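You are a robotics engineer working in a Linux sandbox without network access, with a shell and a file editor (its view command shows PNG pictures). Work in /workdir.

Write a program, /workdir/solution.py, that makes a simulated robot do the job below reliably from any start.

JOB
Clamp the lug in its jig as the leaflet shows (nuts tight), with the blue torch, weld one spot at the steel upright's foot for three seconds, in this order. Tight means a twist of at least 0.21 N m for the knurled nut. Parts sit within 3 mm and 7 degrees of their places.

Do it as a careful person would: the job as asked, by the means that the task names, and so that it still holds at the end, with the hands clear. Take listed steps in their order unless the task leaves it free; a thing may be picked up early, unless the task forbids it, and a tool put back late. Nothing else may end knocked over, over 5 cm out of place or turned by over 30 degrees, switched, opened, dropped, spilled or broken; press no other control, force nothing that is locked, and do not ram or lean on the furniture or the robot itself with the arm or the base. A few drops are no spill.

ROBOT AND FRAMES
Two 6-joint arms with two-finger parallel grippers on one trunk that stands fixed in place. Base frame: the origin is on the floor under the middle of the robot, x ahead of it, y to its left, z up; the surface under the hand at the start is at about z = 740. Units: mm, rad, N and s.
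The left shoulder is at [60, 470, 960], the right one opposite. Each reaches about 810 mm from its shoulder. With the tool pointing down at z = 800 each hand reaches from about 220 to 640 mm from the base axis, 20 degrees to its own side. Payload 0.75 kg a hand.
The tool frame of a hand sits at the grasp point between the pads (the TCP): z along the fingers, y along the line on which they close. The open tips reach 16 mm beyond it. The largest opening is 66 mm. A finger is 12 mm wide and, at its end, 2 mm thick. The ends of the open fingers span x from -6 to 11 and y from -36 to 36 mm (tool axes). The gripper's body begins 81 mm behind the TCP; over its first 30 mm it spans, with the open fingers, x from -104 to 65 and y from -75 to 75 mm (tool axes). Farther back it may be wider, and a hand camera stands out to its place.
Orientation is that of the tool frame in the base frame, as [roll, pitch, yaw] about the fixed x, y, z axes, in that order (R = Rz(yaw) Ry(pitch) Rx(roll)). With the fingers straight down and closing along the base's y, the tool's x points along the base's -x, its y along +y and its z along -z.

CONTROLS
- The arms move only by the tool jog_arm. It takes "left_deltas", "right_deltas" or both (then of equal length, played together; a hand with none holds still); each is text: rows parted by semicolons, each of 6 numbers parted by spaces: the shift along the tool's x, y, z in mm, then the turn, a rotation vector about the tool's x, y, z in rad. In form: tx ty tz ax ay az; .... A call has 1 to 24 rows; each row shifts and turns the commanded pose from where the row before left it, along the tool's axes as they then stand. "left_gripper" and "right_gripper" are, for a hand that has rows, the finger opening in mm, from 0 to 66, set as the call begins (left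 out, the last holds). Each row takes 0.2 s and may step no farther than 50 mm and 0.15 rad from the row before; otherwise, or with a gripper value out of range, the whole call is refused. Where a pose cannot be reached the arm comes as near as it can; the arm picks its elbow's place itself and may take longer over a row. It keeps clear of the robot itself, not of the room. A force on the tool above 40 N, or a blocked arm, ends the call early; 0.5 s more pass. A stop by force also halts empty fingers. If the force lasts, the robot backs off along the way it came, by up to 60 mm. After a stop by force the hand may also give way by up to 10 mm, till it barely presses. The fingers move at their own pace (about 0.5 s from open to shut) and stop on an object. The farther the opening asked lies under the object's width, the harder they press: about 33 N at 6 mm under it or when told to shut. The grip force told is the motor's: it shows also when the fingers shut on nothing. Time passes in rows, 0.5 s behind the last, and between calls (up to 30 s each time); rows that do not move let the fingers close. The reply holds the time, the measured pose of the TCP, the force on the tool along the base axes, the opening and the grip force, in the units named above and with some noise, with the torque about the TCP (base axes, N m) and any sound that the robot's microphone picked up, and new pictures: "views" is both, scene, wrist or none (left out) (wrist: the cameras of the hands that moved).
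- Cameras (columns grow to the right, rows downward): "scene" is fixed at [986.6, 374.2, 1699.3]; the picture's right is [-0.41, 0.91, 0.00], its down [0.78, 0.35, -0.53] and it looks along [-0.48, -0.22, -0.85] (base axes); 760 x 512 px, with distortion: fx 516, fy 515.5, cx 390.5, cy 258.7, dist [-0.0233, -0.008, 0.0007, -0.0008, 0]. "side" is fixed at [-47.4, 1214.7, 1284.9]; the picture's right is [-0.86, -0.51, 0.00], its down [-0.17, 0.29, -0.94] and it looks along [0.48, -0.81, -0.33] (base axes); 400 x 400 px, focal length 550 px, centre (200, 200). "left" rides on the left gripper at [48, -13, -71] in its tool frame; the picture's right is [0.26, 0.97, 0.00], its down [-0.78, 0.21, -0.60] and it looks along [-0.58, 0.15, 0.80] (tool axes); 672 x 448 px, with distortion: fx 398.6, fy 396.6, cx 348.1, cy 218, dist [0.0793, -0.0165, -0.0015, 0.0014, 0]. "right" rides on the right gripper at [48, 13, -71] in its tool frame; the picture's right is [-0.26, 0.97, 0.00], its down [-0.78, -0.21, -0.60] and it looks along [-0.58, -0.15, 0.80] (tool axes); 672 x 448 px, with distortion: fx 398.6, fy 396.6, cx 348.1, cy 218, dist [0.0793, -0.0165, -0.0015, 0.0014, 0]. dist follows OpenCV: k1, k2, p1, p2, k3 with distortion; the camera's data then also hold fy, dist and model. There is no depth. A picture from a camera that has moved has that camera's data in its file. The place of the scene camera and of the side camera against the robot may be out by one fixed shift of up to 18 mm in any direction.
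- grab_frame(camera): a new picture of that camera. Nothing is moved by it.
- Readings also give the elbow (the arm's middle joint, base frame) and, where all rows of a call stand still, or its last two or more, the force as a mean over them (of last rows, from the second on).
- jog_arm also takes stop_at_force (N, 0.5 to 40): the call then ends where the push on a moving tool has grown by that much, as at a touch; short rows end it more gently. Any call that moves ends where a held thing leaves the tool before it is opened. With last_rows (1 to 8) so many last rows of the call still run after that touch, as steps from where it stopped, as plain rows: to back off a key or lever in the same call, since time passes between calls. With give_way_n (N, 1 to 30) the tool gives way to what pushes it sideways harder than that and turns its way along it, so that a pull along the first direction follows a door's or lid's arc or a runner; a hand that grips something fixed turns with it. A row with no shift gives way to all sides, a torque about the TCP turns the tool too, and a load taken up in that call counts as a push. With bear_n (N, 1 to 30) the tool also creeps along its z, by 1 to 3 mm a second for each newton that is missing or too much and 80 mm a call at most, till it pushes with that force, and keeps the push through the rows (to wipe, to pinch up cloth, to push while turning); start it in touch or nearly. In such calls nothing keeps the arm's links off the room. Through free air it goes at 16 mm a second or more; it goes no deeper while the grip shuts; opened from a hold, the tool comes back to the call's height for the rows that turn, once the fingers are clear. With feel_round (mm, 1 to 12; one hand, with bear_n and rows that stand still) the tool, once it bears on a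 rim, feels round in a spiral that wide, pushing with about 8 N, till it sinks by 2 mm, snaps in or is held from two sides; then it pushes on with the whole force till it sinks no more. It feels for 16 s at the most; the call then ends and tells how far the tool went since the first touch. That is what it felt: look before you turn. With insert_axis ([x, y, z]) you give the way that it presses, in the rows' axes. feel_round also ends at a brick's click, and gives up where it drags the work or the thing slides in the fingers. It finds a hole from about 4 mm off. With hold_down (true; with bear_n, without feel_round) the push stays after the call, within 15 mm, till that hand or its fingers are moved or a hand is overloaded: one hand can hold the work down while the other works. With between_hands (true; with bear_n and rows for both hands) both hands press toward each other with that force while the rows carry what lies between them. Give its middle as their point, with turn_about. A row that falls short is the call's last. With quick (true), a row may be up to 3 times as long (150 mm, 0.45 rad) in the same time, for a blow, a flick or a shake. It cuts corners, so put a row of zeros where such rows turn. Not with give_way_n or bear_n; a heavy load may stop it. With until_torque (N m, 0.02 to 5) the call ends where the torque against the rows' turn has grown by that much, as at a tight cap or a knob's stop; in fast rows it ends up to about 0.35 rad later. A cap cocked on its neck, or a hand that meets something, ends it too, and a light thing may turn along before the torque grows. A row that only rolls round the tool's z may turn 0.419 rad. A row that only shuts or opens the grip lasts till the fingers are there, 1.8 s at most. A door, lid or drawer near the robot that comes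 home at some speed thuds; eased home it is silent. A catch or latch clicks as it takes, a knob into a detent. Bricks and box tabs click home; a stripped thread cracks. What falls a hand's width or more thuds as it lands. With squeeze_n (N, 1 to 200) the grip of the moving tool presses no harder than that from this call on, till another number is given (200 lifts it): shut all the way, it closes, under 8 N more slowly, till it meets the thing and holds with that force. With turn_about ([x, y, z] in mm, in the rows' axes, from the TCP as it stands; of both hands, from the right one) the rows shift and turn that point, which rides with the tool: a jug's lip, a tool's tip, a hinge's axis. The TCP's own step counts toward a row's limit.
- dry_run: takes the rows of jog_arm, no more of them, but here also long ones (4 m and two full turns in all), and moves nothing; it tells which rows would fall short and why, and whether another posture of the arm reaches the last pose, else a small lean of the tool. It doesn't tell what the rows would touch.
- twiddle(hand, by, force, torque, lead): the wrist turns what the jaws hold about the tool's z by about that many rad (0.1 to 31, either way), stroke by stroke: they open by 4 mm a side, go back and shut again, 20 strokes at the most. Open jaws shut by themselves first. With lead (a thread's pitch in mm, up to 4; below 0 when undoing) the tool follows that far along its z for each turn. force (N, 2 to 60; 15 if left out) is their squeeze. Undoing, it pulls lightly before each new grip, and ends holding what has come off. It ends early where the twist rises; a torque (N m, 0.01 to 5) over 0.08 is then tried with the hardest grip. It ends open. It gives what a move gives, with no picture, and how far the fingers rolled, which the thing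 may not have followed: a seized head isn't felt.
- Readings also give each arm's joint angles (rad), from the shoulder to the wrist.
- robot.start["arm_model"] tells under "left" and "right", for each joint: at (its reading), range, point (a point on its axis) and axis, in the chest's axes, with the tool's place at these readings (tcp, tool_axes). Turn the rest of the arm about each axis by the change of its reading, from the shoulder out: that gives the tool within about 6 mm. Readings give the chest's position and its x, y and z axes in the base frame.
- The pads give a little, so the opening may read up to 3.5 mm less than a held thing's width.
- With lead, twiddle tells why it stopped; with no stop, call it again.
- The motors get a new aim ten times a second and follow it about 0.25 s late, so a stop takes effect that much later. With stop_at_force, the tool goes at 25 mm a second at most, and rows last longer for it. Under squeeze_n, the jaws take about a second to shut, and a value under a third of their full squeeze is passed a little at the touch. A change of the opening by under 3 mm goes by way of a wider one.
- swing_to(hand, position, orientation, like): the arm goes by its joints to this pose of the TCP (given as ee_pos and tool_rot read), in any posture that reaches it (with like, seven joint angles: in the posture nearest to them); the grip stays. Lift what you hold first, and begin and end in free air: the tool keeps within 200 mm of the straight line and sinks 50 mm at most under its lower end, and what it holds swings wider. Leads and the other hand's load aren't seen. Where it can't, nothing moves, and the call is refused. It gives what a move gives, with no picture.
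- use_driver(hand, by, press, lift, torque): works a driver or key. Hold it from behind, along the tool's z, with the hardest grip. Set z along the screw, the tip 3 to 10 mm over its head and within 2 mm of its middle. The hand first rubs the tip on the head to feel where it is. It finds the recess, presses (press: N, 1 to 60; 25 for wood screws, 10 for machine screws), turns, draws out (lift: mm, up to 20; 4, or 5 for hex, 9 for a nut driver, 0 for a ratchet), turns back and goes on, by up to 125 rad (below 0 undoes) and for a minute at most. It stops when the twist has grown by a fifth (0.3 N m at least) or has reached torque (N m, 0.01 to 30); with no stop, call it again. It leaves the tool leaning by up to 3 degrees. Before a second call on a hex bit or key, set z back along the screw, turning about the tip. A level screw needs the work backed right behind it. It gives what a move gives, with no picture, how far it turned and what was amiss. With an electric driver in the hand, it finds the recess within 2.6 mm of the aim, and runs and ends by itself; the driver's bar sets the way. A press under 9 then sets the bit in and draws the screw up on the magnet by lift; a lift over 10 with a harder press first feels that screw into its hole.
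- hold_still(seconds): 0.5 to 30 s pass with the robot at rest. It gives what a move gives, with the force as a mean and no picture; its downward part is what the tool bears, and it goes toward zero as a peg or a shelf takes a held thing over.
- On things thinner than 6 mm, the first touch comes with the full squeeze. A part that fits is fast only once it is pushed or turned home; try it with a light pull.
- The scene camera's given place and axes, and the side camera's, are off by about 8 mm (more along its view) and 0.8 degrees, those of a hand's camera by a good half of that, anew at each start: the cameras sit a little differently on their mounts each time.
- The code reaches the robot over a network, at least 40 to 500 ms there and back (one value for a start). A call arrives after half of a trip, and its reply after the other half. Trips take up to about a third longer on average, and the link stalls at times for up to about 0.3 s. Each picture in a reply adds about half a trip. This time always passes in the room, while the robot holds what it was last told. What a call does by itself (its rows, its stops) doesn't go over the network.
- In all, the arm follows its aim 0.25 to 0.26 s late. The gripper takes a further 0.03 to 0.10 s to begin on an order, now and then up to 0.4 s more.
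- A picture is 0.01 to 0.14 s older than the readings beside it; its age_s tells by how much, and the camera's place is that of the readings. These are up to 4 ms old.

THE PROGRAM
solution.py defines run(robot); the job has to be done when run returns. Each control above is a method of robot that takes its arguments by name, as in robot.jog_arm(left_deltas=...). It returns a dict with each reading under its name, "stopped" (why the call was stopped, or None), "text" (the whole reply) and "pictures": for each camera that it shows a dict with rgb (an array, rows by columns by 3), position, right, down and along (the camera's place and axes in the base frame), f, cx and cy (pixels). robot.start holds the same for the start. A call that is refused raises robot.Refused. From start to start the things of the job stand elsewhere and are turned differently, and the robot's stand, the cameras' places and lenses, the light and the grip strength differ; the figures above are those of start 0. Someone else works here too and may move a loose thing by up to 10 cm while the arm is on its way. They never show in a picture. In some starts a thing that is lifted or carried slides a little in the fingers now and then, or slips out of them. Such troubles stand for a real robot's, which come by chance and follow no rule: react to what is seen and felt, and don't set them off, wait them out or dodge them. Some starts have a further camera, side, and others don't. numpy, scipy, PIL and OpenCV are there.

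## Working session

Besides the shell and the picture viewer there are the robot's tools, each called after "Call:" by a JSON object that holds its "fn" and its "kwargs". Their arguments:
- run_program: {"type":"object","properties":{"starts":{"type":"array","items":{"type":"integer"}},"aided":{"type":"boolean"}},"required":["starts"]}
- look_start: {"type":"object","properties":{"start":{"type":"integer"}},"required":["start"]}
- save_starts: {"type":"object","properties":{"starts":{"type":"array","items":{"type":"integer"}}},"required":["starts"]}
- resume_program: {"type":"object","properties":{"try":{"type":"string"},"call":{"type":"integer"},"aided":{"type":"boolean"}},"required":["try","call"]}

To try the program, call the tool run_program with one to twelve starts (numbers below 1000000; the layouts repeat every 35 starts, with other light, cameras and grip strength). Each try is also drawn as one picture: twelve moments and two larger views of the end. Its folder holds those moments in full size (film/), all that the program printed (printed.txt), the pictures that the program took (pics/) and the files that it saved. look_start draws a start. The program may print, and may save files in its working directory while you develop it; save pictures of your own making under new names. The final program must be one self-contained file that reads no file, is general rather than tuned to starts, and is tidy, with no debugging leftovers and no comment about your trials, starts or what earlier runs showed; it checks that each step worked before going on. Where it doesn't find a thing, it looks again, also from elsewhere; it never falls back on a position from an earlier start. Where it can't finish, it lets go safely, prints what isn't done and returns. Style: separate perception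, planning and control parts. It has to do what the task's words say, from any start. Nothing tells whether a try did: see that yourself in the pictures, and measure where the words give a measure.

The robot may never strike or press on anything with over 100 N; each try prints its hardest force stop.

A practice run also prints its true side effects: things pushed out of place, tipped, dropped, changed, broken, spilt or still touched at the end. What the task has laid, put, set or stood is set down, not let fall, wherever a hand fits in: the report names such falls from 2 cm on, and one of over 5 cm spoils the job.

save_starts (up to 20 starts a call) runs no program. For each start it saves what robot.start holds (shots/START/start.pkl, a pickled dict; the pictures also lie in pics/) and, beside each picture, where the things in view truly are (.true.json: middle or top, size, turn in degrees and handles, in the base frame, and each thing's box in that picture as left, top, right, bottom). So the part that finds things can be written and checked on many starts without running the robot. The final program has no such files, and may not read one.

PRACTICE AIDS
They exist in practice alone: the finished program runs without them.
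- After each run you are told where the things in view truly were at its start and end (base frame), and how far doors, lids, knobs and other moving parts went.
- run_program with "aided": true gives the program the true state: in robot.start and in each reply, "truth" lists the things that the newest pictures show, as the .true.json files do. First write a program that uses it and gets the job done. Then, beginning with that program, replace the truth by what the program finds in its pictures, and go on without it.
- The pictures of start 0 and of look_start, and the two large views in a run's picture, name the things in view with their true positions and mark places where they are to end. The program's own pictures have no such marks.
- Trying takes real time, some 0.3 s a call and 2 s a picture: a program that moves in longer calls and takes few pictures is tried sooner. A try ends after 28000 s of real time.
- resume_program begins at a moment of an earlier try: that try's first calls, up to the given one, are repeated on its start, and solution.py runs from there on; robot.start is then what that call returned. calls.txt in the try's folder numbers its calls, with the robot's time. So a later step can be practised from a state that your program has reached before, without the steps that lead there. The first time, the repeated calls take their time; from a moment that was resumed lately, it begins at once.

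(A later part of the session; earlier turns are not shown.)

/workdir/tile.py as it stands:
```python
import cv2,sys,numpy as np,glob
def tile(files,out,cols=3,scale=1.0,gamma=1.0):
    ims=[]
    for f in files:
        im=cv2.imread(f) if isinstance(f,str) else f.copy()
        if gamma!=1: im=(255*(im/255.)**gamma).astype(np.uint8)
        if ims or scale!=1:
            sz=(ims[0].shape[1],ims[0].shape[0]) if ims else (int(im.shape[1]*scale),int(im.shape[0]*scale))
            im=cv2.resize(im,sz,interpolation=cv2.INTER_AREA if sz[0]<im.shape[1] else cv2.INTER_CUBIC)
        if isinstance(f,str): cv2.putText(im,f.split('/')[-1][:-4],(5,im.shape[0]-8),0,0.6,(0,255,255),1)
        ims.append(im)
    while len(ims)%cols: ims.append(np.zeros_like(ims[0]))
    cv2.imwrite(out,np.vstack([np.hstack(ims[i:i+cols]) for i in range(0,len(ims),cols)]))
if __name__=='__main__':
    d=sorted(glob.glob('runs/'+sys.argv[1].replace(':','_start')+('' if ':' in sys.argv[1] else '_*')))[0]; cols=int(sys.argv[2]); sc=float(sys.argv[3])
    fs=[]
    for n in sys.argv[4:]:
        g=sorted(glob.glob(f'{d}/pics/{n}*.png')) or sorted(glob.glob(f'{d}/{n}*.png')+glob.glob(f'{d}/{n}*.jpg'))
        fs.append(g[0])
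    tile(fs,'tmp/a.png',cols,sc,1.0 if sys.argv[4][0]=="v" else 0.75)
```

Call:
{"fn": "run_program", "kwargs": {"starts": [1206,1222,1190,1191,1192,1193,1194,1195,1197,1198,1199,1202], "aided": true}}

```text
start 1206: the program ran to its end; ended at 2148 s after 1098 calls; force stops 0; side effects: none; picture: runs/041_start1206/film.png
truly, at the start (base frame, mm): slotted plate middle [473.0, 332.0, 764.0], turned -84.0 degrees; steel upright middle [561.0, 402.0, 785.0], turned 6.0 degrees; gusset middle [568.0, 342.0, 771.0], turned -84.0 degrees; strap clamp middle [415.0, 59.0, 746.0], turned 67.0 degrees; gusset middle [575.0, 283.0, 771.0], turned -84.0 degrees; strap clamp middle [595.0, 37.0, 746.0], turned -170.0 degrees; knurled nut middle [371.0, -264.0, 749.0], turned -76.0 degrees; knurled nut middle [369.0, -411.0, 749.0], turned -38.0 degrees; blue torch middle [465.0, -361.0, 796.0], turned -90.0 degrees; blue torch trigger middle [465.0, -360.0, 835.0], slid to -0.0 (shut 0.0, open 5.0); slotted board middle [523.0, 337.0, 750.0], turned -84.0 degrees
truly, at the end (base frame, mm): slotted plate middle [445.0, -80.0, 764.0], turned 0.0 degrees; steel upright middle [445.0, -87.0, 796.0], turned 180.0 degrees; gusset middle [470.0, -68.0, 782.0], turned 1.0 degrees; strap clamp middle [522.0, -80.0, 774.0], turned 0.0 degrees; gusset middle [421.0, -68.0, 782.0], turned 0.0 degrees; strap clamp middle [368.0, -80.0, 774.0], turned -180.0 degrees; knurled nut middle [372.0, -80.0, 789.0], turned -158.0 degrees; knurled nut middle [518.0, -80.0, 789.0], turned -152.0 degrees; blue torch middle [464.0, -362.0, 796.0], turned -90.0 degrees; blue torch trigger middle [464.0, -361.0, 835.0], slid to -0.0 (shut 0.0, open 5.0); slotted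 board middle [522.0, 338.0, 750.0], turned -83.0 degrees; blue torch hose middle [615.0, -514.0, 756.0]
truly, parts that move: blue torch trigger slides from 0 (shut) to 5 (open) mm: -0 at the start, -0 to 5.1 on the way, -0 at the end; tack welder switch turns from 0 (shut) to 90 (open) degrees: 90 at the start, 90 to 90 on the way, 90 at the end
ssed 0.0 0 q1 0.606
1089 locate torch [ 17.65 -280.6 74.48 -0.24 -0.07 89.84] moved [-0.61 -0.42 -0.2 -0.12 0. -0.05] 0.83 235 0.83 235 TRUE [  19. -282.   56.] -90.0 0
1091 watch right moved [ 0.54 -0.92 1.84 0.11 -0.08 -0.03] ['0.73 191', '0.77 917'] F [1.8 0.3 2.6]
1091 BEAD 30.516362508138016 4.6166177 -2
== checkpoint step12 call 1091 t=2690
ALL DONE
calls 1098 pics 328 wait 2357 total 2697

start 1222: the program ran to its end; ended at 498 s after 240 calls; force stops 0; side effects: none; picture: runs/041_start1222/film.png
truly, at the start (base frame, mm): slotted plate middle [520.0, 359.0, 764.0], turned -102.0 degrees; steel upright middle [626.0, 398.0, 785.0], turned -12.0 degrees; gusset middle [614.0, 339.0, 771.0], turned -102.0 degrees; strap clamp middle [497.0, 135.0, 746.0], turned -152.0 degrees; gusset middle [601.0, 280.0, 771.0], turned -102.0 degrees; strap clamp middle [685.0, 120.0, 746.0], turned 25.0 degrees; knurled nut middle [470.0, -370.0, 749.0], turned 11.0 degrees; knurled nut middle [403.0, -493.0, 749.0], turned 144.0 degrees; blue torch middle [565.0, -261.0, 796.0], turned -90.0 degrees; blue torch trigger middle [565.0, -260.0, 835.0], slid to -0.0 (shut 0.0, open 5.0)
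truly, at the end (base frame, mm): slotted plate middle [545.0, 20.0, 764.0], turned 0.0 degrees; steel upright middle [626.0, 398.0, 785.0], turned -12.0 degrees; gusset middle [614.0, 339.0, 771.0], turned -102.0 degrees; strap clamp middle [622.0, 20.0, 774.0], turned 0.0 degrees; gusset middle [601.0, 280.0, 771.0], turned -102.0 degrees; strap clamp middle [730.0, 84.0, 746.0], turned -18.0 degrees; knurled nut middle [470.0, -370.0, 749.0], turned 11.0 degrees; knurled nut middle [403.0, -493.0, 749.0], turned 144.0 degrees; blue torch middle [565.0, -261.0, 796.0], turned -90.0 degrees; blue torch trigger middle [565.0, -260.0, 835.0], slid to -0.0 (shut 0.0, open 5.0); slotted board middle [569.0, 348.0, 750.0], turned -102.0 degrees
truly, parts that move: blue torch trigger slides from 0 (shut) to 5 (open) mm: -0 at the start, -0 to -0 on the way, -0 at the end; tack welder switch turns from 0 (shut) to 90 (open) degrees: 90 at the start, 90 to 90 on the way, 90 at the end
 if step(whim=0.3 * len(troubles)):
       ~~~~^^^^^^^^^^^^^^^^^^^^^^^^^^
  File "solution.py", line 2072, in install
    move = self.planner.next_move(self.bench.loose(kind), seat, whim)
  File "solution.py", line 1565, in next_move
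    raise Trouble(f"no hand can bring the {kind.name} to its seat")
<run_path>.Trouble: no hand can bring the clamp to its seat
calls 240 pics 92 wait 483 total 597

start 1190: the program ran to its end; ended at 1970 s after 950 calls; force stops 0; side effects: none; picture: runs/041_start1190/film.png
truly, at the start (base frame, mm): slotted plate middle [460.0, 435.0, 764.0], turned -123.0 degrees; steel upright middle [572.0, 434.0, 785.0], turned -33.0 degrees; gusset middle [540.0, 383.0, 771.0], turned -123.0 degrees; strap clamp middle [386.0, 138.0, 746.0], turned -137.0 degrees; gusset middle [508.0, 333.0, 771.0], turned -123.0 degrees; strap clamp middle [567.0, 190.0, 746.0], turned 117.0 degrees; knurled nut middle [424.0, -169.0, 749.0], turned -5.0 degrees; knurled nut middle [399.0, -455.0, 749.0], turned -101.0 degrees; blue torch middle [515.0, -261.0, 796.0], turned -90.0 degrees; blue torch trigger middle [515.0, -260.0, 835.0], slid to -0.0 (shut 0.0, open 5.0)
truly, at the end (base frame, mm): slotted plate middle [495.0, 20.0, 764.0], turned 0.0 degrees; steel upright middle [496.0, 13.0, 796.0], turned 0.0 degrees; gusset middle [471.0, 32.0, 782.0], turned 1.0 degrees; strap clamp middle [572.0, 20.0, 774.0], turned 1.0 degrees; gusset middle [520.0, 32.0, 782.0], turned 0.0 degrees; strap clamp middle [418.0, 19.0, 774.0], turned 180.0 degrees; knurled nut middle [568.0, 20.0, 789.0], turned 22.0 degrees; knurled nut middle [422.0, 20.0, 789.0], turned -160.0 degrees; blue torch middle [515.0, -262.0, 796.0], turned -90.0 degrees; slotted board middle [500.0, 409.0, 750.0], turned -123.0 degrees; blue torch trigger middle [515.0, -262.0, 835.0], slid to -0.0 (shut 0.0, open 5.0); blue torch hose middle [664.0, -414.0, 756.0]
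truly, parts that move: blue torch trigger slides from 0 (shut) to 5 (open) mm: -0 at the start, -0 to 5.1 on the way, -0 at the end; tack welder switch turns from 0 (shut) to 90 (open) degrees: 90 at the start, 90 to 90 on the way, 90 at the end
] pressed 0.0 0 q1 0.772
941 locate torch [ 17.35 -282.64 75.23 -0.31 -0.1 89.77] moved [ 0.09 -1.56 -1.12 -0.05 -0.1 0.13] 0.85 240 0.85 240 TRUE [  20. -282.   56.] -90.0 0
944 watch right moved [ 1.23 0.18 2.61 0.25 -0.2 -0.07] ['0.75 188', '0.77 898'] F [1.6 0.9 2.3]
944 BEAD 31.706680933634438 5.6648936 -2
== checkpoint step12 call 944 t=2430
ALL DONE
calls 950 pics 269 wait 2184 total 2438

start 1191: the program ran to its end; ended at 1737 s after 912 calls; force stops 0; side effects: none; picture: runs/041_start1191/film.png
truly, at the start (base frame, mm): slotted plate middle [412.0, 337.0, 764.0], turned -73.0 degrees; steel upright middle [485.0, 422.0, 785.0], turned 17.0 degrees; gusset middle [503.0, 365.0, 771.0], turned -73.0 degrees; strap clamp middle [518.0, 177.0, 746.0], turned 28.0 degrees; gusset middle [521.0, 308.0, 771.0], turned -73.0 degrees; strap clamp middle [596.0, 126.0, 746.0], turned -117.0 degrees; knurled nut middle [382.0, -325.0, 749.0], turned 106.0 degrees; knurled nut middle [458.0, -470.0, 749.0], turned -28.0 degrees; blue torch middle [515.0, -310.0, 796.0], turned -90.0 degrees; blue torch trigger middle [515.0, -310.0, 835.0], slid to -0.0 (shut 0.0, open 5.0); slotted board middle [460.0, 351.0, 750.0], turned -73.0 degrees
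truly, at the end (base frame, mm): slotted plate middle [495.0, -30.0, 764.0], turned 0.0 degrees; steel upright middle [496.0, -36.0, 796.0], turned 0.0 degrees; gusset middle [520.0, -17.0, 782.0], turned 1.0 degrees; strap clamp middle [572.0, -30.0, 774.0], turned 2.0 degrees; gusset middle [470.0, -17.0, 782.0], turned 0.0 degrees; strap clamp middle [418.0, -29.0, 774.0], turned -179.0 degrees; knurled nut middle [568.0, -30.0, 789.0], turned -170.0 degrees; knurled nut middle [422.0, -30.0, 789.0], turned -32.0 degrees; blue torch middle [515.0, -312.0, 796.0], turned -90.0 degrees; blue torch trigger middle [515.0, -311.0, 835.0], slid to -0.0 (shut 0.0, open 5.0); slotted board middle [460.0, 351.0, 750.0], turned -73.0 degrees; blue torch hose middle [665.0, -464.0, 756.0]
truly, parts that move: blue torch trigger slides from 0 (shut) to 5 (open) mm: -0 at the start, -0 to 5 on the way, -0 at the end; tack welder switch turns from 0 (shut) to 90 (open) degrees: 90 at the start, 90 to 90 on the way, 90 at the end
essed 0.0 0 q1 0.770
901 locate torch [ 18.02 -282.01 74.18 -0.29 -0.  89.89] moved [ 0.34 -1.51 -0.79 -0.23 -0.31 -0.09] 0.85 220 0.85 220 TRUE [  20. -282.   56.] -90.0 0
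905 watch right moved [ 1.04 -0.08 1.82 0.06 -0.17 -0.08] ['0.71 190', '0.77 916'] F [ 0.3 -0.7 2.1]
905 BEAD 27.689043362935383 5.041647 0
== checkpoint step12 call 905 t=2236
ALL DONE
calls 912 pics 261 wait 2017 total 2245

start 1192: the program ran to its end; ended at 2641 s after 1322 calls; force stops 0; side effects: none; picture: runs/041_start1192/film.png
truly, at the start (base frame, mm): slotted plate middle [530.0, 316.0, 764.0], turned -82.0 degrees; steel upright middle [615.0, 389.0, 785.0], turned 8.0 degrees; gusset middle [624.0, 329.0, 771.0], turned -82.0 degrees; strap clamp middle [574.0, 165.0, 746.0], turned -158.0 degrees; gusset middle [633.0, 270.0, 771.0], turned -82.0 degrees; strap clamp middle [489.0, 80.0, 746.0], turned 160.0 degrees; knurled nut middle [344.0, -206.0, 749.0], turned 81.0 degrees; knurled nut middle [298.0, -400.0, 749.0], turned 177.0 degrees; blue torch middle [465.0, -361.0, 796.0], turned -90.0 degrees; blue torch trigger middle [465.0, -360.0, 835.0], slid to -0.0 (shut 0.0, open 5.0); slotted board middle [579.0, 323.0, 750.0], turned -82.0 degrees
truly, at the end (base frame, mm): slotted plate middle [445.0, -80.0, 764.0], turned 0.0 degrees; steel upright middle [445.0, -86.0, 796.0], turned 0.0 degrees; gusset middle [419.0, -67.0, 782.0], turned 0.0 degrees; strap clamp middle [522.0, -81.0, 774.0], turned 3.0 degrees; gusset middle [470.0, -67.0, 782.0], turned 0.0 degrees; strap clamp middle [368.0, -80.0, 774.0], turned 180.0 degrees; knurled nut middle [372.0, -80.0, 789.0], turned -59.0 degrees; knurled nut middle [518.0, -80.0, 789.0], turned -56.0 degrees; blue torch middle [465.0, -362.0, 796.0], turned -90.0 degrees; blue torch trigger middle [465.0, -361.0, 835.0], slid to -0.0 (shut 0.0, open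 5.0); blue torch hose middle [615.0, -514.0, 756.0]; slotted board middle [579.0, 323.0, 750.0], turned -81.0 degrees
truly, parts that move: blue torch trigger slides from 0 (shut) to 5 (open) mm: -0 at the start, -0 to 5.1 on the way, -0 at the end; tack welder switch turns from 0 (shut) to 90 (open) degrees: 90 at the start, 90 to 90 on the way, 90 at the end
ressed 0.0 0 q1 0.595
1312 locate torch [ 18.45 -282.32 74.67 -0.52 -0.14 89.53] moved [-0.04 -0.84 -0.5 -0.12 -0.12 -0.21] 0.87 231 0.87 231 TRUE [  20. -282.   56.] -90.0 0
1316 watch right moved [ 1.17 -0.32 2.03 0.04 0.11 0.2 ] ['0.70 163', '0.78 860'] F [0.6 0. 2.2]
1316 BEAD 18.75731531778971 5.147119 1
== checkpoint step12 call 1316 t=3378
ALL DONE
calls 1322 pics 459 wait 2991 total 3383

start 1193: the program ran to its end; ended at 2308 s after 1171 calls; force stops 0; side effects: none; picture: runs/041_start1193/film.png
truly, at the start (base frame, mm): slotted plate middle [493.0, 375.0, 764.0], turned -82.0 degrees; steel upright middle [579.0, 447.0, 785.0], turned 8.0 degrees; gusset middle [588.0, 388.0, 771.0], turned -82.0 degrees; strap clamp middle [416.0, 175.0, 746.0], turned -29.0 degrees; gusset middle [596.0, 328.0, 771.0], turned -82.0 degrees; strap clamp middle [586.0, 111.0, 746.0], turned -24.0 degrees; knurled nut middle [351.0, -180.0, 749.0], turned 107.0 degrees; knurled nut middle [356.0, -412.0, 749.0], turned 103.0 degrees; blue torch middle [515.0, -311.0, 796.0], turned -90.0 degrees; slotted board middle [542.0, 382.0, 750.0], turned -82.0 degrees; blue torch trigger middle [515.0, -310.0, 835.0], slid to -0.0 (shut 0.0, open 5.0); leaflet middle [779.0, 183.0, 873.0], turned -88.0 degrees
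truly, at the end (base frame, mm): slotted plate middle [495.0, -30.0, 764.0], turned 0.0 degrees; steel upright middle [495.0, -36.0, 796.0], turned 0.0 degrees; gusset middle [470.0, -17.0, 782.0], turned 0.0 degrees; strap clamp middle [572.0, -31.0, 774.0], turned 1.0 degrees; gusset middle [520.0, -17.0, 782.0], turned 0.0 degrees; strap clamp middle [418.0, -30.0, 774.0], turned 180.0 degrees; knurled nut middle [568.0, -30.0, 789.0], turned -178.0 degrees; knurled nut middle [422.0, -30.0, 789.0], turned 172.0 degrees; blue torch middle [516.0, -312.0, 796.0], turned -90.0 degrees; blue torch trigger middle [516.0, -311.0, 835.0], slid to -0.0 (shut 0.0, open 5.0); slotted board middle [543.0, 382.0, 750.0], turned -82.0 degrees; blue torch hose middle [666.0, -463.0, 756.0]
truly, parts that move: blue torch trigger slides from 0 (shut) to 5 (open) mm: -0 at the start, -0 to 5.1 on the way, -0 at the end; tack welder switch turns from 0 (shut) to 90 (open) degrees: 90 at the start, 90 to 90 on the way, 90 at the end
pressed 0.0 0 q1 0.758
1162 locate torch [ 20.63 -279.92 76.39 0.24 -0.17 89.61] moved [ 0.71 0.43 0.24 -0.01 0.03 -0.36] 0.86 169 0.86 169 TRUE [  21. -282.   56.] -90.0 0
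1167 watch right moved [ 1.49 0.16 2.82 -0.07 0.07 0.26] ['0.68 187', '0.77 901'] F [1.7 0.3 1.7]
1167 BEAD 21.295534451802567 4.202366 1
== checkpoint step12 call 1167 t=2852
ALL DONE
calls 1171 pics 328 wait 2561 total 2857

start 1194: the program ran to its end; ended at 2052 s after 982 calls; force stops 0; side effects: none; picture: runs/041_start1194/film.png
truly, at the start (base frame, mm): slotted plate middle [442.0, 354.0, 764.0], turned -78.0 degrees; steel upright middle [523.0, 433.0, 785.0], turned 12.0 degrees; gusset middle [536.0, 374.0, 771.0], turned -78.0 degrees; strap clamp middle [565.0, 139.0, 746.0], turned -129.0 degrees; gusset middle [549.0, 315.0, 771.0], turned -78.0 degrees; strap clamp middle [651.0, 71.0, 746.0], turned -133.0 degrees; knurled nut middle [346.0, -262.0, 749.0], turned -117.0 degrees; knurled nut middle [421.0, -440.0, 749.0], turned 150.0 degrees; blue torch middle [515.0, -311.0, 796.0], turned -90.0 degrees; blue torch trigger middle [515.0, -310.0, 835.0], slid to -0.0 (shut 0.0, open 5.0)
truly, at the end (base frame, mm): slotted plate middle [495.0, -30.0, 764.0], turned 0.0 degrees; steel upright middle [495.0, -37.0, 796.0], turned 0.0 degrees; gusset middle [521.0, -18.0, 782.0], turned 1.0 degrees; strap clamp middle [571.0, -30.0, 774.0], turned 1.0 degrees; gusset middle [471.0, -18.0, 782.0], turned 1.0 degrees; strap clamp middle [419.0, -30.0, 774.0], turned -179.0 degrees; knurled nut middle [422.0, -30.0, 789.0], turned 163.0 degrees; knurled nut middle [568.0, -30.0, 789.0], turned -152.0 degrees; blue torch middle [515.0, -312.0, 796.0], turned -90.0 degrees; blue torch trigger middle [515.0, -311.0, 835.0], slid to -0.0 (shut 0.0, open 5.0); slotted board middle [492.0, 365.0, 750.0], turned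 -78.0 degrees; blue torch hose middle [664.0, -464.0, 756.0]
truly, parts that move: blue torch trigger slides from 0 (shut) to 5 (open) mm: -0 at the start, -0 to 5.1 on the way, -0 at the end; tack welder switch turns from 0 (shut) to 90 (open) degrees: 90 at the start, 90 to 90 on the way, 90 at the end
 pressed 0.0 0 q1 0.758
974 locate torch [ 18.01 -282.23 74.07 -0.21 0.01 89.38] moved [-0.23 -1.13 -0.75 -0.18 -0.15 -0.57] 0.85 214 0.85 214 TRUE [  20. -282.   56.] -90.0 0
978 watch right moved [ 0.63 -0.29 2.35 0.05 -0.12 0.06] ['0.74 196', '0.78 892'] F [0.3 0.5 1.3]
978 BEAD 22.28261121114095 6.507426 -8
== checkpoint step12 call 978 t=2502
ALL DONE
calls 982 pics 275 wait 2243 total 2507

start 1195: the program ran to its end; ended at 1829 s after 940 calls; force stops 0; side effects: none; picture: runs/041_start1195/film.png
truly, at the start (base frame, mm): slotted plate middle [413.0, 324.0, 764.0], turned -53.0 degrees; steel upright middle [452.0, 430.0, 785.0], turned 37.0 degrees; gusset middle [489.0, 382.0, 771.0], turned -53.0 degrees; strap clamp middle [589.0, 70.0, 746.0], turned 167.0 degrees; gusset middle [525.0, 335.0, 771.0], turned -53.0 degrees; strap clamp middle [563.0, 178.0, 746.0], turned -144.0 degrees; knurled nut middle [336.0, -292.0, 749.0], turned -70.0 degrees; knurled nut middle [366.0, -513.0, 749.0], turned 22.0 degrees; blue torch middle [515.0, -311.0, 796.0], turned -90.0 degrees; slotted board middle [453.0, 355.0, 750.0], turned -53.0 degrees; blue torch trigger middle [515.0, -310.0, 835.0], slid to -0.0 (shut 0.0, open 5.0); leaflet middle [789.0, 169.0, 873.0], turned -87.0 degrees
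truly, at the end (base frame, mm): slotted plate middle [495.0, -30.0, 764.0], turned 0.0 degrees; steel upright middle [495.0, -36.0, 796.0], turned 0.0 degrees; gusset middle [520.0, -17.0, 782.0], turned 0.0 degrees; strap clamp middle [418.0, -30.0, 774.0], turned 180.0 degrees; gusset middle [470.0, -17.0, 782.0], turned 0.0 degrees; strap clamp middle [571.0, -31.0, 774.0], turned 3.0 degrees; knurled nut middle [422.0, -30.0, 789.0], turned 134.0 degrees; knurled nut middle [568.0, -30.0, 789.0], turned 119.0 degrees; blue torch middle [515.0, -310.0, 796.0], turned -90.0 degrees; blue torch trigger middle [515.0, -309.0, 835.0], slid to -0.0 (shut 0.0, open 5.0); slotted board middle [454.0, 354.0, 750.0], turned -53.0 degrees; blue torch hose middle [665.0, -462.0, 756.0]
truly, parts that move: blue torch trigger slides from 0 (shut) to 5 (open) mm: -0 at the start, -0 to 5.1 on the way, -0 at the end; tack welder switch turns from 0 (shut) to 90 (open) degrees: 90 at the start, 90 to 90 on the way, 90 at the end
-0.33] pressed 0.0 0 q1 0.748
929 locate torch [ 17.92 -279.42 76.28 0.63 -0.08 89.64] moved [-0.6 0.97 0.13 0.07 0.11 -0.25] 0.80 181 0.80 181 TRUE [  20. -280.   56.] -90.0 0
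933 watch right moved [0.33 0.42 1.34 0.07 0.03 0.09] ['0.72 178', '0.77 890'] F [ 0.2 -0.4 2.1]
933 BEAD 19.321173985799152 4.997015 1
== checkpoint step12 call 933 t=2343
ALL DONE
calls 940 pics 244 wait 2130 total 2351

start 1197: the program ran to its end; ended at 2493 s after 1124 calls; force stops 0; side effects: none; picture: runs/041_start1197/film.png
truly, at the start (base frame, mm): slotted plate middle [451.0, 395.0, 764.0], turned -104.0 degrees; steel upright middle [558.0, 431.0, 785.0], turned -14.0 degrees; gusset middle [544.0, 372.0, 771.0], turned -104.0 degrees; strap clamp middle [468.0, 91.0, 746.0], turned 34.0 degrees; gusset middle [530.0, 314.0, 771.0], turned -104.0 degrees; strap clamp middle [642.0, 51.0, 746.0], turned -53.0 degrees; knurled nut middle [371.0, -327.0, 749.0], turned 152.0 degrees; knurled nut middle [380.0, -402.0, 749.0], turned -22.0 degrees; blue torch middle [515.0, -311.0, 796.0], turned -90.0 degrees; blue torch trigger middle [515.0, -310.0, 835.0], slid to -0.0 (shut 0.0, open 5.0); slotted board middle [499.0, 383.0, 750.0], turned -104.0 degrees
truly, at the end (base frame, mm): slotted plate middle [495.0, -30.0, 764.0], turned 0.0 degrees; steel upright middle [496.0, -36.0, 796.0], turned 0.0 degrees; gusset middle [520.0, -17.0, 782.0], turned 0.0 degrees; strap clamp middle [571.0, -31.0, 774.0], turned 3.0 degrees; gusset middle [470.0, -17.0, 782.0], turned 0.0 degrees; strap clamp middle [418.0, -30.0, 774.0], turned 180.0 degrees; knurled nut middle [568.0, -30.0, 789.0], turned -123.0 degrees; knurled nut middle [422.0, -30.0, 789.0], turned 82.0 degrees; blue torch middle [514.0, -312.0, 796.0], turned -90.0 degrees; blue torch trigger middle [514.0, -311.0, 835.0], slid to -0.0 (shut 0.0, open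 5.0); slotted board middle [499.0, 384.0, 750.0], turned -104.0 degrees; blue torch hose middle [666.0, -463.0, 756.0]
truly, parts that move: blue torch trigger slides from 0 (shut) to 5 (open) mm: -0 at the start, -0 to 5 on the way, -0 at the end; tack welder switch turns from 0 (shut) to 90 (open) degrees: 90 at the start, 90 to 90 on the way, 90 at the end
ssed 0.0 0 q1 0.754
1115 locate torch [ 16.81 -281.  73.91 -0.18 -0.03 89.63] moved [-0.98 -0.18 -1.47 0.07 -0.14 -0.25] 0.86 251 0.86 251 TRUE [  19. -282.   56.] -90.0 0
1118 watch right moved [ 1. -0.54 2.15 -0.02 -0.14 -0.05] ['0.75 189', '0.75 905'] F [0.5 0.4 2.8]
1118 BEAD 28.04797585805257 3.8439875 1
== checkpoint step12 call 1118 t=2867
ALL DONE
calls 1124 pics 307 wait 2621 total 2875

start 1198: the program ran to its end; ended at 2315 s after 1140 calls; force stops 0; side effects: none; picture: runs/041_start1198/film.png
truly, at the start (base frame, mm): slotted plate middle [464.0, 304.0, 764.0], turned -70.0 degrees; steel upright middle [533.0, 393.0, 785.0], turned 20.0 degrees; gusset middle [554.0, 336.0, 771.0], turned -70.0 degrees; strap clamp middle [415.0, 52.0, 746.0], turned -55.0 degrees; gusset middle [574.0, 280.0, 771.0], turned -70.0 degrees; strap clamp middle [523.0, 77.0, 746.0], turned 147.0 degrees; knurled nut middle [437.0, -316.0, 749.0], turned 94.0 degrees; knurled nut middle [342.0, -381.0, 749.0], turned 8.0 degrees; blue torch middle [465.0, -360.0, 796.0], turned -90.0 degrees; blue torch trigger middle [465.0, -360.0, 835.0], slid to -0.0 (shut 0.0, open 5.0)
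truly, at the end (base frame, mm): slotted plate middle [445.0, -80.0, 764.0], turned 0.0 degrees; steel upright middle [445.0, -86.0, 796.0], turned 0.0 degrees; gusset middle [420.0, -67.0, 782.0], turned 0.0 degrees; strap clamp middle [523.0, -79.0, 774.0], turned 0.0 degrees; gusset middle [470.0, -67.0, 782.0], turned 0.0 degrees; strap clamp middle [368.0, -80.0, 774.0], turned -180.0 degrees; knurled nut middle [372.0, -80.0, 789.0], turned -169.0 degrees; knurled nut middle [518.0, -80.0, 789.0], turned 43.0 degrees; blue torch middle [465.0, -363.0, 796.0], turned -90.0 degrees; blue torch trigger middle [465.0, -363.0, 835.0], slid to -0.0 (shut 0.0, open 5.0); slotted board middle [511.0, 321.0, 750.0], turned -70.0 degrees; blue torch hose middle [615.0, -514.0, 756.0]
truly, parts that move: blue torch trigger slides from 0 (shut) to 5 (open) mm: -0 at the start, -0 to 5.1 on the way, -0 at the end; tack welder switch turns from 0 (shut) to 90 (open) degrees: 90 at the start, 90 to 90 on the way, 90 at the end
 0.0 0 q1 0.620
1132 locate torch [ 18.96 -283.28 73.52 -0.17 -0.22 89.56] moved [ 1.03 -1.67 -0.73 -0.03 -0.15 -0. ] 0.86 244 0.86 244 TRUE [  20. -283.   56.] -90.0 0
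1136 watch right moved [ 0.06 -0.02 2.01 -0.06 -0.05 -0.03] ['0.72 190', '0.79 911'] F [1. 0.3 1.7]
1136 BEAD 19.037584463755287 5.7752433 -1
== checkpoint step12 call 1136 t=2953
ALL DONE
calls 1140 pics 369 wait 2639 total 2960

start 1199: the program ran to its end; ended at 2125 s after 1141 calls; force stops 0; side effects: none; picture: runs/041_start1199/film.png
truly, at the start (base frame, mm): slotted plate middle [491.0, 432.0, 764.0], turned -121.0 degrees; steel upright middle [603.0, 435.0, 785.0], turned -31.0 degrees; gusset middle [573.0, 383.0, 771.0], turned -121.0 degrees; strap clamp middle [456.0, 208.0, 746.0], turned -33.0 degrees; gusset middle [543.0, 331.0, 771.0], turned -121.0 degrees; strap clamp middle [535.0, 187.0, 746.0], turned 109.0 degrees; knurled nut middle [400.0, -100.0, 749.0], turned -173.0 degrees; knurled nut middle [430.0, -233.0, 749.0], turned -32.0 degrees; blue torch middle [565.0, -261.0, 796.0], turned -90.0 degrees; blue torch trigger middle [565.0, -260.0, 835.0], slid to -0.0 (shut 0.0, open 5.0); slotted board middle [534.0, 406.0, 750.0], turned -121.0 degrees
truly, at the end (base frame, mm): slotted plate middle [545.0, 20.0, 764.0], turned 0.0 degrees; steel upright middle [545.0, 13.0, 796.0], turned 0.0 degrees; gusset middle [570.0, 33.0, 782.0], turned 0.0 degrees; strap clamp middle [468.0, 21.0, 774.0], turned -179.0 degrees; gusset middle [520.0, 32.0, 782.0], turned 1.0 degrees; strap clamp middle [622.0, 20.0, 774.0], turned 2.0 degrees; knurled nut middle [618.0, 20.0, 789.0], turned -178.0 degrees; knurled nut middle [472.0, 20.0, 789.0], turned 94.0 degrees; blue torch middle [565.0, -261.0, 796.0], turned -90.0 degrees; slotted board middle [532.0, 406.0, 750.0], turned -121.0 degrees; blue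 torch trigger middle [565.0, -260.0, 835.0], slid to -0.0 (shut 0.0, open 5.0)
truly, parts that move: blue torch trigger slides from 0 (shut) to 5 (open) mm: -0 at the start, -0 to 5.1 on the way, -0 at the end; tack welder switch turns from 0 (shut) to 90 (open) degrees: 90 at the start, 90 to 90 on the way, 90 at the end
essed 0.0 0 q1 0.907
1131 locate torch [ 19.01 -281.8 76.18 0.25 -0.2 89.63] moved [-0.52 0.1 1.15 -0.05 -0.02 -0.27] 0.84 152 0.84 152 TRUE [  20. -281.   56.] -90.0 0
1135 watch right moved [ 0.21 -0.52 1.16 -0.28 -0.08 0.07] ['0.70 192', '0.77 866'] F [-0.2 0.8 1.8]
1135 BEAD 20.82299280166626 7.1353526 -2
== checkpoint step12 call 1135 t=2693
ALL DONE
calls 1141 pics 310 wait 2411 total 2700

start 1202: the program ran to its end; ended at 2101 s after 1087 calls; force stops 0; side effects: none; picture: runs/041_start1202/film.png
truly, at the start (base frame, mm): slotted plate middle [499.0, 421.0, 764.0], turned -67.0 degrees; steel upright middle [563.0, 513.0, 785.0], turned 23.0 degrees; gusset middle [587.0, 458.0, 771.0], turned -67.0 degrees; strap clamp middle [411.0, 142.0, 746.0], turned -154.0 degrees; gusset middle [611.0, 403.0, 771.0], turned -67.0 degrees; strap clamp middle [496.0, 170.0, 746.0], turned -167.0 degrees; knurled nut middle [429.0, -226.0, 749.0], turned -136.0 degrees; knurled nut middle [415.0, -431.0, 749.0], turned 110.0 degrees; blue torch middle [565.0, -260.0, 796.0], turned -90.0 degrees; blue torch trigger middle [565.0, -260.0, 835.0], slid to -0.0 (shut 0.0, open 5.0); slotted board middle [545.0, 440.0, 750.0], turned -67.0 degrees
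truly, at the end (base frame, mm): slotted plate middle [545.0, 20.0, 764.0], turned 0.0 degrees; steel upright middle [546.0, 14.0, 796.0], turned 0.0 degrees; gusset middle [520.0, 33.0, 782.0], turned 0.0 degrees; strap clamp middle [622.0, 20.0, 774.0], turned 3.0 degrees; gusset middle [570.0, 33.0, 782.0], turned 0.0 degrees; strap clamp middle [468.0, 20.0, 774.0], turned 177.0 degrees; knurled nut middle [618.0, 20.0, 789.0], turned -95.0 degrees; knurled nut middle [472.0, 20.0, 789.0], turned -176.0 degrees; blue torch middle [566.0, -259.0, 796.0], turned -90.0 degrees; slotted board middle [544.0, 440.0, 750.0], turned -67.0 degrees; blue torch trigger middle [566.0, -258.0, 835.0], slid to -0.0 (shut 0.0, open 5.0)
truly, parts that move: blue torch trigger slides from 0 (shut) to 5 (open) mm: -0 at the start, -0 to 5.1 on the way, -0 at the end; tack welder switch turns from 0 (shut) to 90 (open) degrees: 90 at the start, 90 to 90 on the way, 90 at the end
ressed 0.0 0 q1 0.922
1077 locate torch [ 20.62 -278.47 76.32 1.  0.05 89.89] moved [ 1.05 1.93 0.91 0.08 0.51 -0.11] 0.81 215 0.81 215 TRUE [  21. -279.   56.] -90.0 0
1081 watch right moved [-0.09 -0.06 1.04 -0.05 -0.09 0.06] ['0.75 190', '0.76 903'] F [-0.5 -1.8 2.4]
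1081 BEAD 28.242829322814934 4.014203 6
== checkpoint step12 call 1081 t=2656
ALL DONE
calls 1087 pics 278 wait 2406 total 2662
```

```bash
cd /workdir; cp -r src src_bak_041; ./dg 041 | cut -c1-200 | head -90; W=200 ./pr 041:1222 150 240 | grep -v -E "watch|SINK|slip"
```

```text
--- runs/041_start1190
95 TROUBLE the clamp has moved
271 STOP right stopped in row 10 (right hand): the held thing left the tool; the commanded pose is now the measured one []
272 TROUBLE the nut slipped out of the fingers
--- runs/041_start1191
--- runs/041_start1192
108 STOP left stopped in row 10 (left hand): the held thing left the tool; the commanded pose is now the measured one []
109 TROUBLE the clamp slipped out of the fingers
883 TROUBLE the upright does not go down onto its place
--- runs/041_start1193
142 STOP right stopped in row 9 (right hand): the held thing left the tool; the commanded pose is now the measured one []
143 TROUBLE the clamp slipped out of the fingers
--- runs/041_start1194
--- runs/041_start1195
--- runs/041_start1197
--- runs/041_start1198
181 TROUBLE the clamp has moved
--- runs/041_start1199
--- runs/041_start1202
--- runs/041_start1206
58 HEARD thud
58 STOP left stopped in row 24 (left hand): the held thing left the tool; the commanded pose is now the measured one []
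59 TROUBLE the plate slipped out of the fingers
496 TROUBLE the nut slipped out of the fingers
803 TROUBLE the gusset does not show in the fingers
--- runs/041_start1222
210 TROUBLE the fingers missed the clamp
226 TROUBLE no hand can bring the clamp to its seat
233 TROUBLE no hand can bring the clamp to its seat
236 TROUBLE no hand can bring the clamp to its seat
238 TROUBLE no hand can bring the clamp to its seat
240 TROUBLE no hand can bring the clamp to its seat
156 gripped 21.2 [-0.04 -0.47 -0.56 -0. 0.02 0.05]
== checkpoint taken call 157 t=399
192 SET clamp True 0.85 234 [-0.23 0.35 -0.2 0.39 -0.04 -0.21]
== checkpoint step1 call 193 t=482
196 MOVE clamp left [-119.77 186.33 0. 0. 0. 60.14] 8.5 pinch 2 askew 28 head 25 lean 41 camz 0.7 -> head 60 lean 41 camz 0.7
199 locate clamp [140.03 99.9 -0.49 -0.26 -0.17 25.06] moved [1.52 -1.86 0.23 -0.13 -0.19 -0.03] 0.96 129 0.96 129 TRUE [140. 100. 6.] 25.0 0
199 choose clamp [140.05 99.9 -0.47 -0.38 -0.3 25.1] [0.97 129] [6.4 4.3] TRUE [140. 100. 6.] 25.0 0
201 locate clamp [139.95 100.35 -0.47 -0.38 -0.3 25.18] moved [-0.1 0.45 0. -0. 0. 0.08] 0.96 178 0.96 178 TRUE [140. 100. 6.] 25.0 0
201 choose clamp [139.95 100.35 -0.47 -0.38 -0.3 25.18] [0.96 178] [7.5 5.] TRUE [140. 100. 6.] 25.0 0
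210 gripped 0.0 [-7.65 0.21 7.65 -0.31 -0.46 0.47]
210 TROUBLE the fingers missed the clamp
== checkpoint trouble call 210 t=525
219 PATCHES [139.91 100.38 5.53] [(3.4, 178.0, 77.0), (1.2, 140.0, 100.0), (1.0, 126.0, 114.0), (0.6, 212.0, 41.0), (0.5, 96.0, 91.0)] TRUE [185. 64. 6.] -18.0 0
226 choose clamp [185.29 63.34 -0.26 -0.19 -0.31 -17.75] [0.97 145, 0.98 146, 0.98 143] [-5.3 12. 12. 12. 7.8 8.3 3.3 4.2 5. 4.3 3.2] TRUE [185. 64. 6.] -18.0 0
== checkpoint recovered call 226 t=565
226 TROUBLE no hand can bring the clamp to its seat
== checkpoint trouble call 226 t=566
== checkpoint recovered call 233 t=583
233 TROUBLE no hand can bring the clamp to its seat
== checkpoint trouble call 233 t=585
== checkpoint recovered call 236 t=588
236 TROUBLE no hand can bring the clamp to its seat
== checkpoint trouble call 236 t=589
== checkpoint recovered call 238 t=591
238 TROUBLE no hand can bring the clamp to its seat
== checkpoint trouble call 238 t=593
== checkpoint recovered call 240 t=595
240 TROUBLE no hand can bring the clamp to its seat
== checkpoint trouble call 240 t=597
Traceback (most recent call last):
 File "solution.py", line 2427, in run
 try: body(begin(r))
 File "solution.py", line 2422, in body
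 do(job,range(13)); job.free_hands(); print(ALL DONE)
 File "solution.py", line 2420, in do
 name,step=job.steps()[k]; job.persist(step); job.done.append(k); checkpoint(step%d%k,job)
 File "solution.py", line 2297, in persist
 if step(whim=0.3 * len(troubles)):
 File "solution.py", line 2072, in install
 move = self.planner.next_move(self.bench.loose(kind), seat, whim)
 File "solution.py", line 1565, in next_move
 raise Trouble(f"no hand can bring the {kind.name} to its seat")
<run_path>.Trouble: no hand can bring the clamp to its seat
calls 240 pics 92 wait 483 total 597
```

```bash
cd /workdir; cat tmp/sl.py; S="041:1222,clamp,199,213" python3 - < tmp/sl.py; python3 tile.py 041:1222 2 1 v0199a_clamp v0201a_clamp; grep -n "_tug" -A22 src_bak_036/g_plan.py | head -70; grep -n "tug" src_bak_036/j_job.py
```

```text
from al import *
import os
for spec in os.environ['S'].split():
    run,name,a,b=spec.split(','); print('---',run,name); log=loadlog(run)
    for e in log:
        if int(a)<=e['n']<=int(b):
            r=e['reply']; h=[k.split('_')[0] for k in e['args'] if k.endswith('deltas')] or [e['args'].get('hand') or e['args'].get('camera')]; h=h[0]
            if h+'_ee_pos' not in r: continue
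            tr=[t for t in r.get('truth',[]) if t['name'].endswith(name)]
            t=min(tr,key=lambda t:np.linalg.norm(np.array(t['centre'])-r[h+'_ee_pos'])) if tr else None
            print(e['n'],e['name'][:3],h,'rows',len(e['args'].get(h+'_deltas','').split(';')),'t %.1f'%r['time'],np.round(r[h+'_ee_pos']),'gap',r[h+'_finger_gap'],'F',r[h+'_finger_force'],r[h+'_force'],t and (t['centre'],t['yaw'],t['tilt']),(r['stopped'] or '')[:20])
--- 041:1222 clamp
200 jog left rows 6 t 407.2 [634. 117. 783.] gap 66.1 F 0.1 [-6.3, 5.2, 2.7] ([685.0, 120.0, 746.0], 25.0, 0) 
202 jog left rows 5 t 410.0 [642. 114. 771.] gap 49.9 F 0.0 [-7.8, 6.0, 2.7] ([685.0, 120.0, 746.0], 25.0, 0) 
203 jog left rows 7 t 412.3 [646. 114. 768.] gap 49.9 F 0.0 [-8.2, 5.1, 4.1] ([685.0, 120.0, 746.0], 25.0, 0) 
204 jog left rows 4 t 414.0 [646. 114. 768.] gap 49.9 F 0.0 [-2.4, 0.5, 6.0] ([685.0, 120.0, 746.0], 25.0, 0) 
205 jog left rows 5 t 415.9 [646. 114. 768.] gap 50.2 F 0.1 [-0.7, 0.3, -0.5] ([685.0, 120.0, 746.0], 25.0, 0) 
206 jog left rows 4 t 417.6 [648. 114. 769.] gap 49.9 F 0.0 [7.2, -3.8, -1.8] ([685.0, 120.0, 746.0], 25.0, 0) 
207 jog left rows 6 t 419.7 [647. 114. 768.] gap 49.9 F 0.0 [5.8, -3.8, -1.7] ([685.0, 120.0, 746.0], 25.0, 0) 
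208 jog left rows 5 t 421.5 [643. 114. 765.] gap 49.9 F 0.1 [5.6, -4.2, -1.9] ([685.0, 120.0, 746.0], 25.0, 0) 
209 jog left rows 6 t 423.6 [656. 114. 765.] gap 49.0 F 0.0 [-18.1, 12.4, 13.5] ([685.0, 120.0, 746.0], 25.0, 0) 
210 jog left rows 2 t 425.1 [653. 114. 753.] gap 0.0 F 23.1 [-6.6, 5.4, 3.0] ([730.0, 84.0, 746.0], -18.0, 0) 
211 swi left rows 1 t 426.2 [653. 115. 753.] gap 0.0 F 23.2 [-5.0, 3.1, 1.5] ([730.0, 84.0, 746.0], -18.0, 0) 
212 jog left rows 2 t 427.7 [652. 112. 754.] gap 13.9 F 0.1 [-3.6, 3.2, 0.8] ([730.0, 84.0, 746.0], -18.0, 0) 
213 jog left rows 9 t 430.4 [629. 118. 778.] gap 13.9 F 0.0 [8.0, -5.6, -4.6] ([622.0, 20.0, 774.0], 0.0, 0) 
315:    def _tug(self, arm, thing, whim):
316-        """A move that brings a thing nearer which no hand can take squarely."""
317-        skews, leans, flips = np.array(list(itertools.product(range(-40, 41, 5), [*LEANS, *-LEANS], (0, 1)))).T
318-        grasps = np.array([pinch.frame @ hand_at(skews, leans, flips) for pinch in thing.kind.pinches if pinch.width < 35])
319-        costs = strain(arm, thing.place @ grasps, 40) + abs(skews) / 25 + CHANCE.uniform(0, whim, grasps.shape[:2])
320-        costs += np.linalg.norm(apply_each(grasps, PAD[None])[..., 0, :] - thing.shape.middle, axis=-1) / 15
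321-        costs[clearance(thing.place @ grasps, OPEN, self.bench.besides(thing)) < 0] = np.inf
322-        move = self.put_aside(arm, thing, grasps.reshape(-1, 4, 4)[costs.argmin()])
323-        move.cost += costs.min()
324-        return move
325-
326-    def next_move(self, things, seat, whim):
327-        """How to bring one of the things to the seat, or else to a spot from where that is easier.
328-
329-        Up to `whim` is added at random to the cost of each grasp, so that one that failed isn't tried for ever.
330-        """
331-        kind = things[0].kind
332-        move = best(self._first_move(thing, seat, [], whim) for thing in things)
333-        for rests, bearable in ((kind.rests[:1], 6), (kind.rests, 16)):
334-            if move.cost > bearable:
335-                move = best([move] + [self._first_move(t, seat, self._free_spots(t, rests), whim) for t in things])
336-        if move.cost == np.inf and kind is CLAMP:
337:            move = best(self._tug(arm, thing, whim) for thing in things for arm in self.arms)
338-        if move.cost == np.inf:
339-            raise Trouble(f"no hand can bring the {kind.name} to its seat")
340-        return move
341-
342-    def strokes(self, nut, whim):
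343-        """The arm, and the hand's poses on the nut, for the longest clockwise stroke; higher up with a `whim`."""
344-        options, headings = [], np.arange(360, -360, -STROKE_STEP)
345-        for arm, lean, flipped in itertools.product(self.arms, LEANS[LEANS < 60], (0, 1)):
346-            grasps = shift(z=min(12, 8.5 + 5 * whim)) @ hand_at(headings, lean, flipped)
347-            tools = shift(*nut.place[:2, 3], PLATE_TOP + 12) @ grasps
348-            postures, margins = arm.calibration.rough_joints(tools)
349-            good = (margins > 0.07) & (np.abs(postures - np.roll(postures, 1, 0)).max(1) < 0.4)
350-            good &= clearance(tools, opening_for(NUT.pinches[0]), self.bench.besides(nut)) > 1.5
351-            for run in np.split(np.arange(len(headings)), np.flatnonzero(~good)):
352-                spare = max(0, len(run) - 26) // 2
353-                options.append((min(len(run) - 2, 24) * (1 - lean / 110), arm, grasps[run[1 + spare:len(run) - spare]]))
354-        score, arm, grasps = max(options, key=lambda option: option[0])
355-        if score < 1:
356-            raise Trouble("no hand can turn the nut")
357-        return arm, grasps
358-
359-    def _weld_at(self, place, torch, holder, holds):
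```

View /workdir/tmp/a.png

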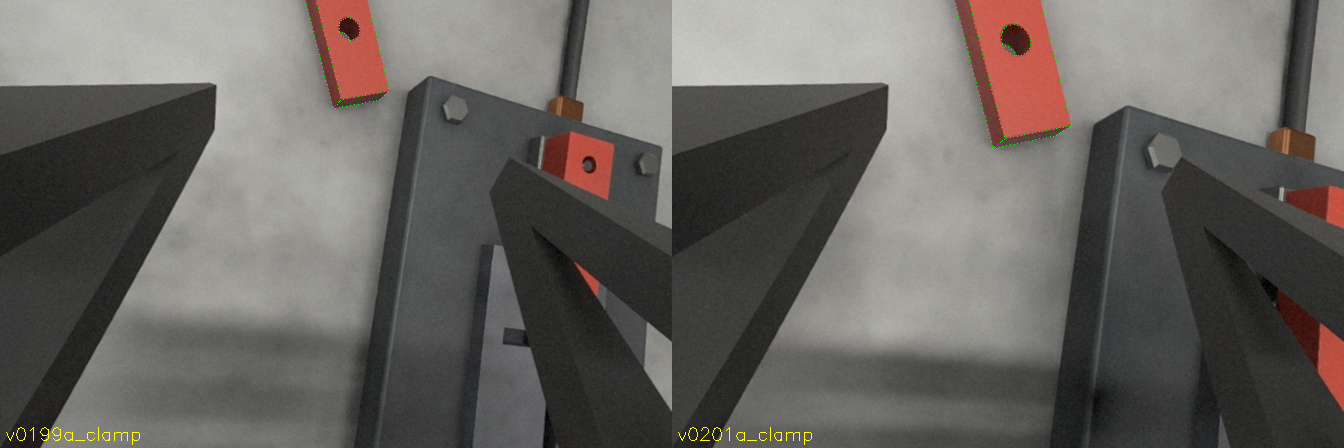

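```bash
cd /workdir; for d in runs/03[3-6]_start*; do n=${d##*start}; if [ $((n%35)) = 32 ] || [ $((n%35)) = 16 ]; then echo $d $((n%35)); grep -E "MOVE clamp|gripped|TROUBLE|SET clamp" $d/printed.txt | head -14 | cut -c1-150; fi; done; grep -E "MOVE clamp|gripped|TROUBLE|SET clamp" runs/041_start1206/printed.txt | head -12 | cut -c1-150; grep -h "askew [1-9]" runs/041*/printed.txt | cut -c1-150; cat tmp/plan.py
```

```text
runs/035_start1136 16
42 gripped 57.8 [ 0.14 0.58 -0.69 -0.14 0.14 0.32]
70 gripped 57.5 [ 0.23 -0.28 0.22 0.04 -0.16 0.06]
109 MOVE clamp right final 2.6 pinch 1 head 68 lean 28 camz 0.5 -> head 0 lean 28 camz 0.5
122 gripped 21.6 [-0.03 -0.59 -0.11 0.15 -0.05 0.14]
178 SET clamp True 0.92 276 [-0.34 0.47 0.26 -0.73 -0.21 -0.14]
179 MOVE clamp left [ 58.78 180.44 0.  -0.  -0. -141.3 ] 2.6 pinch None head -10 lean 41 camz 0.7 -> head 19 lean 41 camz 0.7
191 gripped 21.6 [-0.55 -0.44 0.63 0.05 -0.03 -0.71]
208 MOVE clamp left final 3.3 pinch 0 head 18 lean 28 camz 0.5 -> head -0 lean 28 camz 0.5
219 gripped 21.6 [-0.35 0.1 0.05 -0.04 0.12 0.01]
264 SET clamp True 0.87 321 [-0.03 0.13 -0.11 0.58 -0.11 -0.03]
279 gripped 28.4 [ 0.39 0.74 0.58 -0.23 0.06 0.07]
470 gripped 28.6 [ 0.26 0.58 -0.29 -0.22 0.29 -0.46]
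640 gripped 5.4 [ 1.13 -0.58 -0.77 -0.04 0.15 -0.03]
681 gripped 5.7 [ 0.69 1.03 -0.01 0.08 0.01 0.05]
runs/035_start1152 32
50 gripped 57.8 [-0.19 -0.47 -0.64 0.16 -0.17 -0.03]
93 MOVE clamp left [-133.47 281.16 0.  -0.  -0. -99.83] 11.6 pinch 0 head 28 lean 28 camz 0.5 -> head 80 lean 28 camz 0.5
106 gripped 21.6 [-1.01 -0.25 0.18 -0.14 0.15 -0.09]
127 MOVE clamp left final 9.5 pinch 2 head -100 lean 55 camz -0.8 -> head 0 lean 55 camz -0.8
137 gripped 21.3 [-0.6 -0.02 0.08 0.23 -0.21 -0.12]
177 SET clamp True 0.91 193 [-0.76 0.48 -0.29 0.05 -0.22 0.28]
178 MOVE clamp left [ 55.78 166.16 0.  0.  0. 53.48] 5.8 pinch None head -15 lean 41 camz 0.7 -> head 13 lean 41 camz 0.7
193 gripped 21.6 [-1.69 2.54 0.06 1.91 -0.19 2.04]
210 MOVE clamp left [-136.24 260.59 0.  -0.  -0. -120.17] 4.7 pinch 0 head 14 lean 28 camz 0.5 -> head -120 lean 28 camz 0.5
225 gripped 21.6 [-0.55 0.11 0.27 -0.02 -0.08 -0.25]
247 MOVE clamp left final 2.5 pinch 0 head 60 lean 28 camz 0.5 -> head -0 lean 28 camz 0.5
257 gripped 21.6 [ 0.19 0.2 0.14 -0.09 0.02 0.07]
299 SET clamp True 0.91 340 [ 0.13 0.18 -0.01 -0.44 -0.03 -0.36]
311 gripped 28.9 [-0.17 0.45 -0.42 -0.22 -0.04 -0.21]
56 gripped 57.7 [-0.13 0.17 -0.48 0.12 -0.01 -0.27]
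59 TROUBLE the plate slipped out of the fingers
85 gripped 57.7 [ 0.47 1.39 -0.62 -0.14 0.03 0.13]
118 gripped 57.7 [-0.68 -0.07 0.15 -0.02 0.3 0.23]
167 MOVE clamp right final 2.6 pinch 1 askew 0 head 68 lean 28 camz 0.5 -> head 0 lean 28 camz 0.5
176 gripped 21.7 [-0.32 0.28 -0.08 0.11 0.15 -0.04]
220 SET clamp True 0.91 309 [-0.59 -0.24 0.17 -0.24 -0.14 0.27]
225 MOVE clamp left final 4.9 pinch 3 askew 15 head 10 lean 41 camz -0.7 -> head -0 lean 41 camz -0.7
241 gripped 21.7 [-0.89 -2.1 -1.58 0.36 0.19 -0.13]
286 SET clamp True 0.85 276 [ 0.03 -0.18 -0.16 0.71 -0.44 0.59]
299 gripped 29.1 [-0.16 -0.42 0.56 0.33 -0.01 -0.16]
495 gripped 28.5 [ 0.03 0.23 -1.1 -0.05 0.12 -0.02]
225 MOVE clamp left final 4.9 pinch 3 askew 15 head 10 lean 41 camz -0.7 -> head -0 lean 41 camz -0.7
196 MOVE clamp left [-119.77 186.33 0.  0.  0.  60.14] 8.5 pinch 2 askew 28 head 25 lean 41 camz 0.7 -> head 60 lean 41 camz 0.7
from al import *
import os
for n in eval(os.environ.get('N','range(35)')):
    b,P,J=fake(n); t0=time.time(); out=[]
    for kind,seat in LEAFLET:
        try:
            for att in range(4):
                m=P.next_move(b.loose(kind),seat,0); T=m.goal@m.grasp; h=''
                if m.final:
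                    m.arm.held=m.thing; h='' if P.viewpoint(P.arms[m.arm is P.arms[0]],m.arm,[T,shift(z=kind.entry+25)@T,backed(T,35)],Thing(kind,Frame(shift(z=kind.entry)@m.goal))) is not None else '?'; m.arm.held=None
                out.append('%s%s%s%.0f%s:%.2f%s%s'%(kind.name[0],str(kind.pinches.index(m.pinch) or '')+('~%d'%m.askew if m.askew else ''),m.arm.hand[0].upper(),np.degrees(np.arccos(np.clip(-T[2,2],-1,1))),'f' if T[2,0]>0.01 else '',min(.99,m.arm.calibration.margin(T,m.thing.place@m.grasp)),h,' ' if m.final else ">")); m.thing.rest_at(m.goal)
                if m.final: b.fixed.append(m.thing); break
            if kind is NUT: a,g=P.strokes(m.thing,0); out.append('(%s%.0f/%d) '%(a.hand[0].upper(),np.degrees(np.arccos(np.clip(-g[0][2,2],-1,1))),6*len(g)-6))
        except Trouble as e: out.append('FAIL-'+kind.name+' ')
    try: m,s=P.weld(b.loose(TORCH)[0]); out.append('w%.2f'%m.cost)
    except Trouble: out.append('FAIL-weld')
    print(n,J[:2],''.join(out).replace(':0.',':'),'%.0fs'%(time.time()-t0),flush=True)
```

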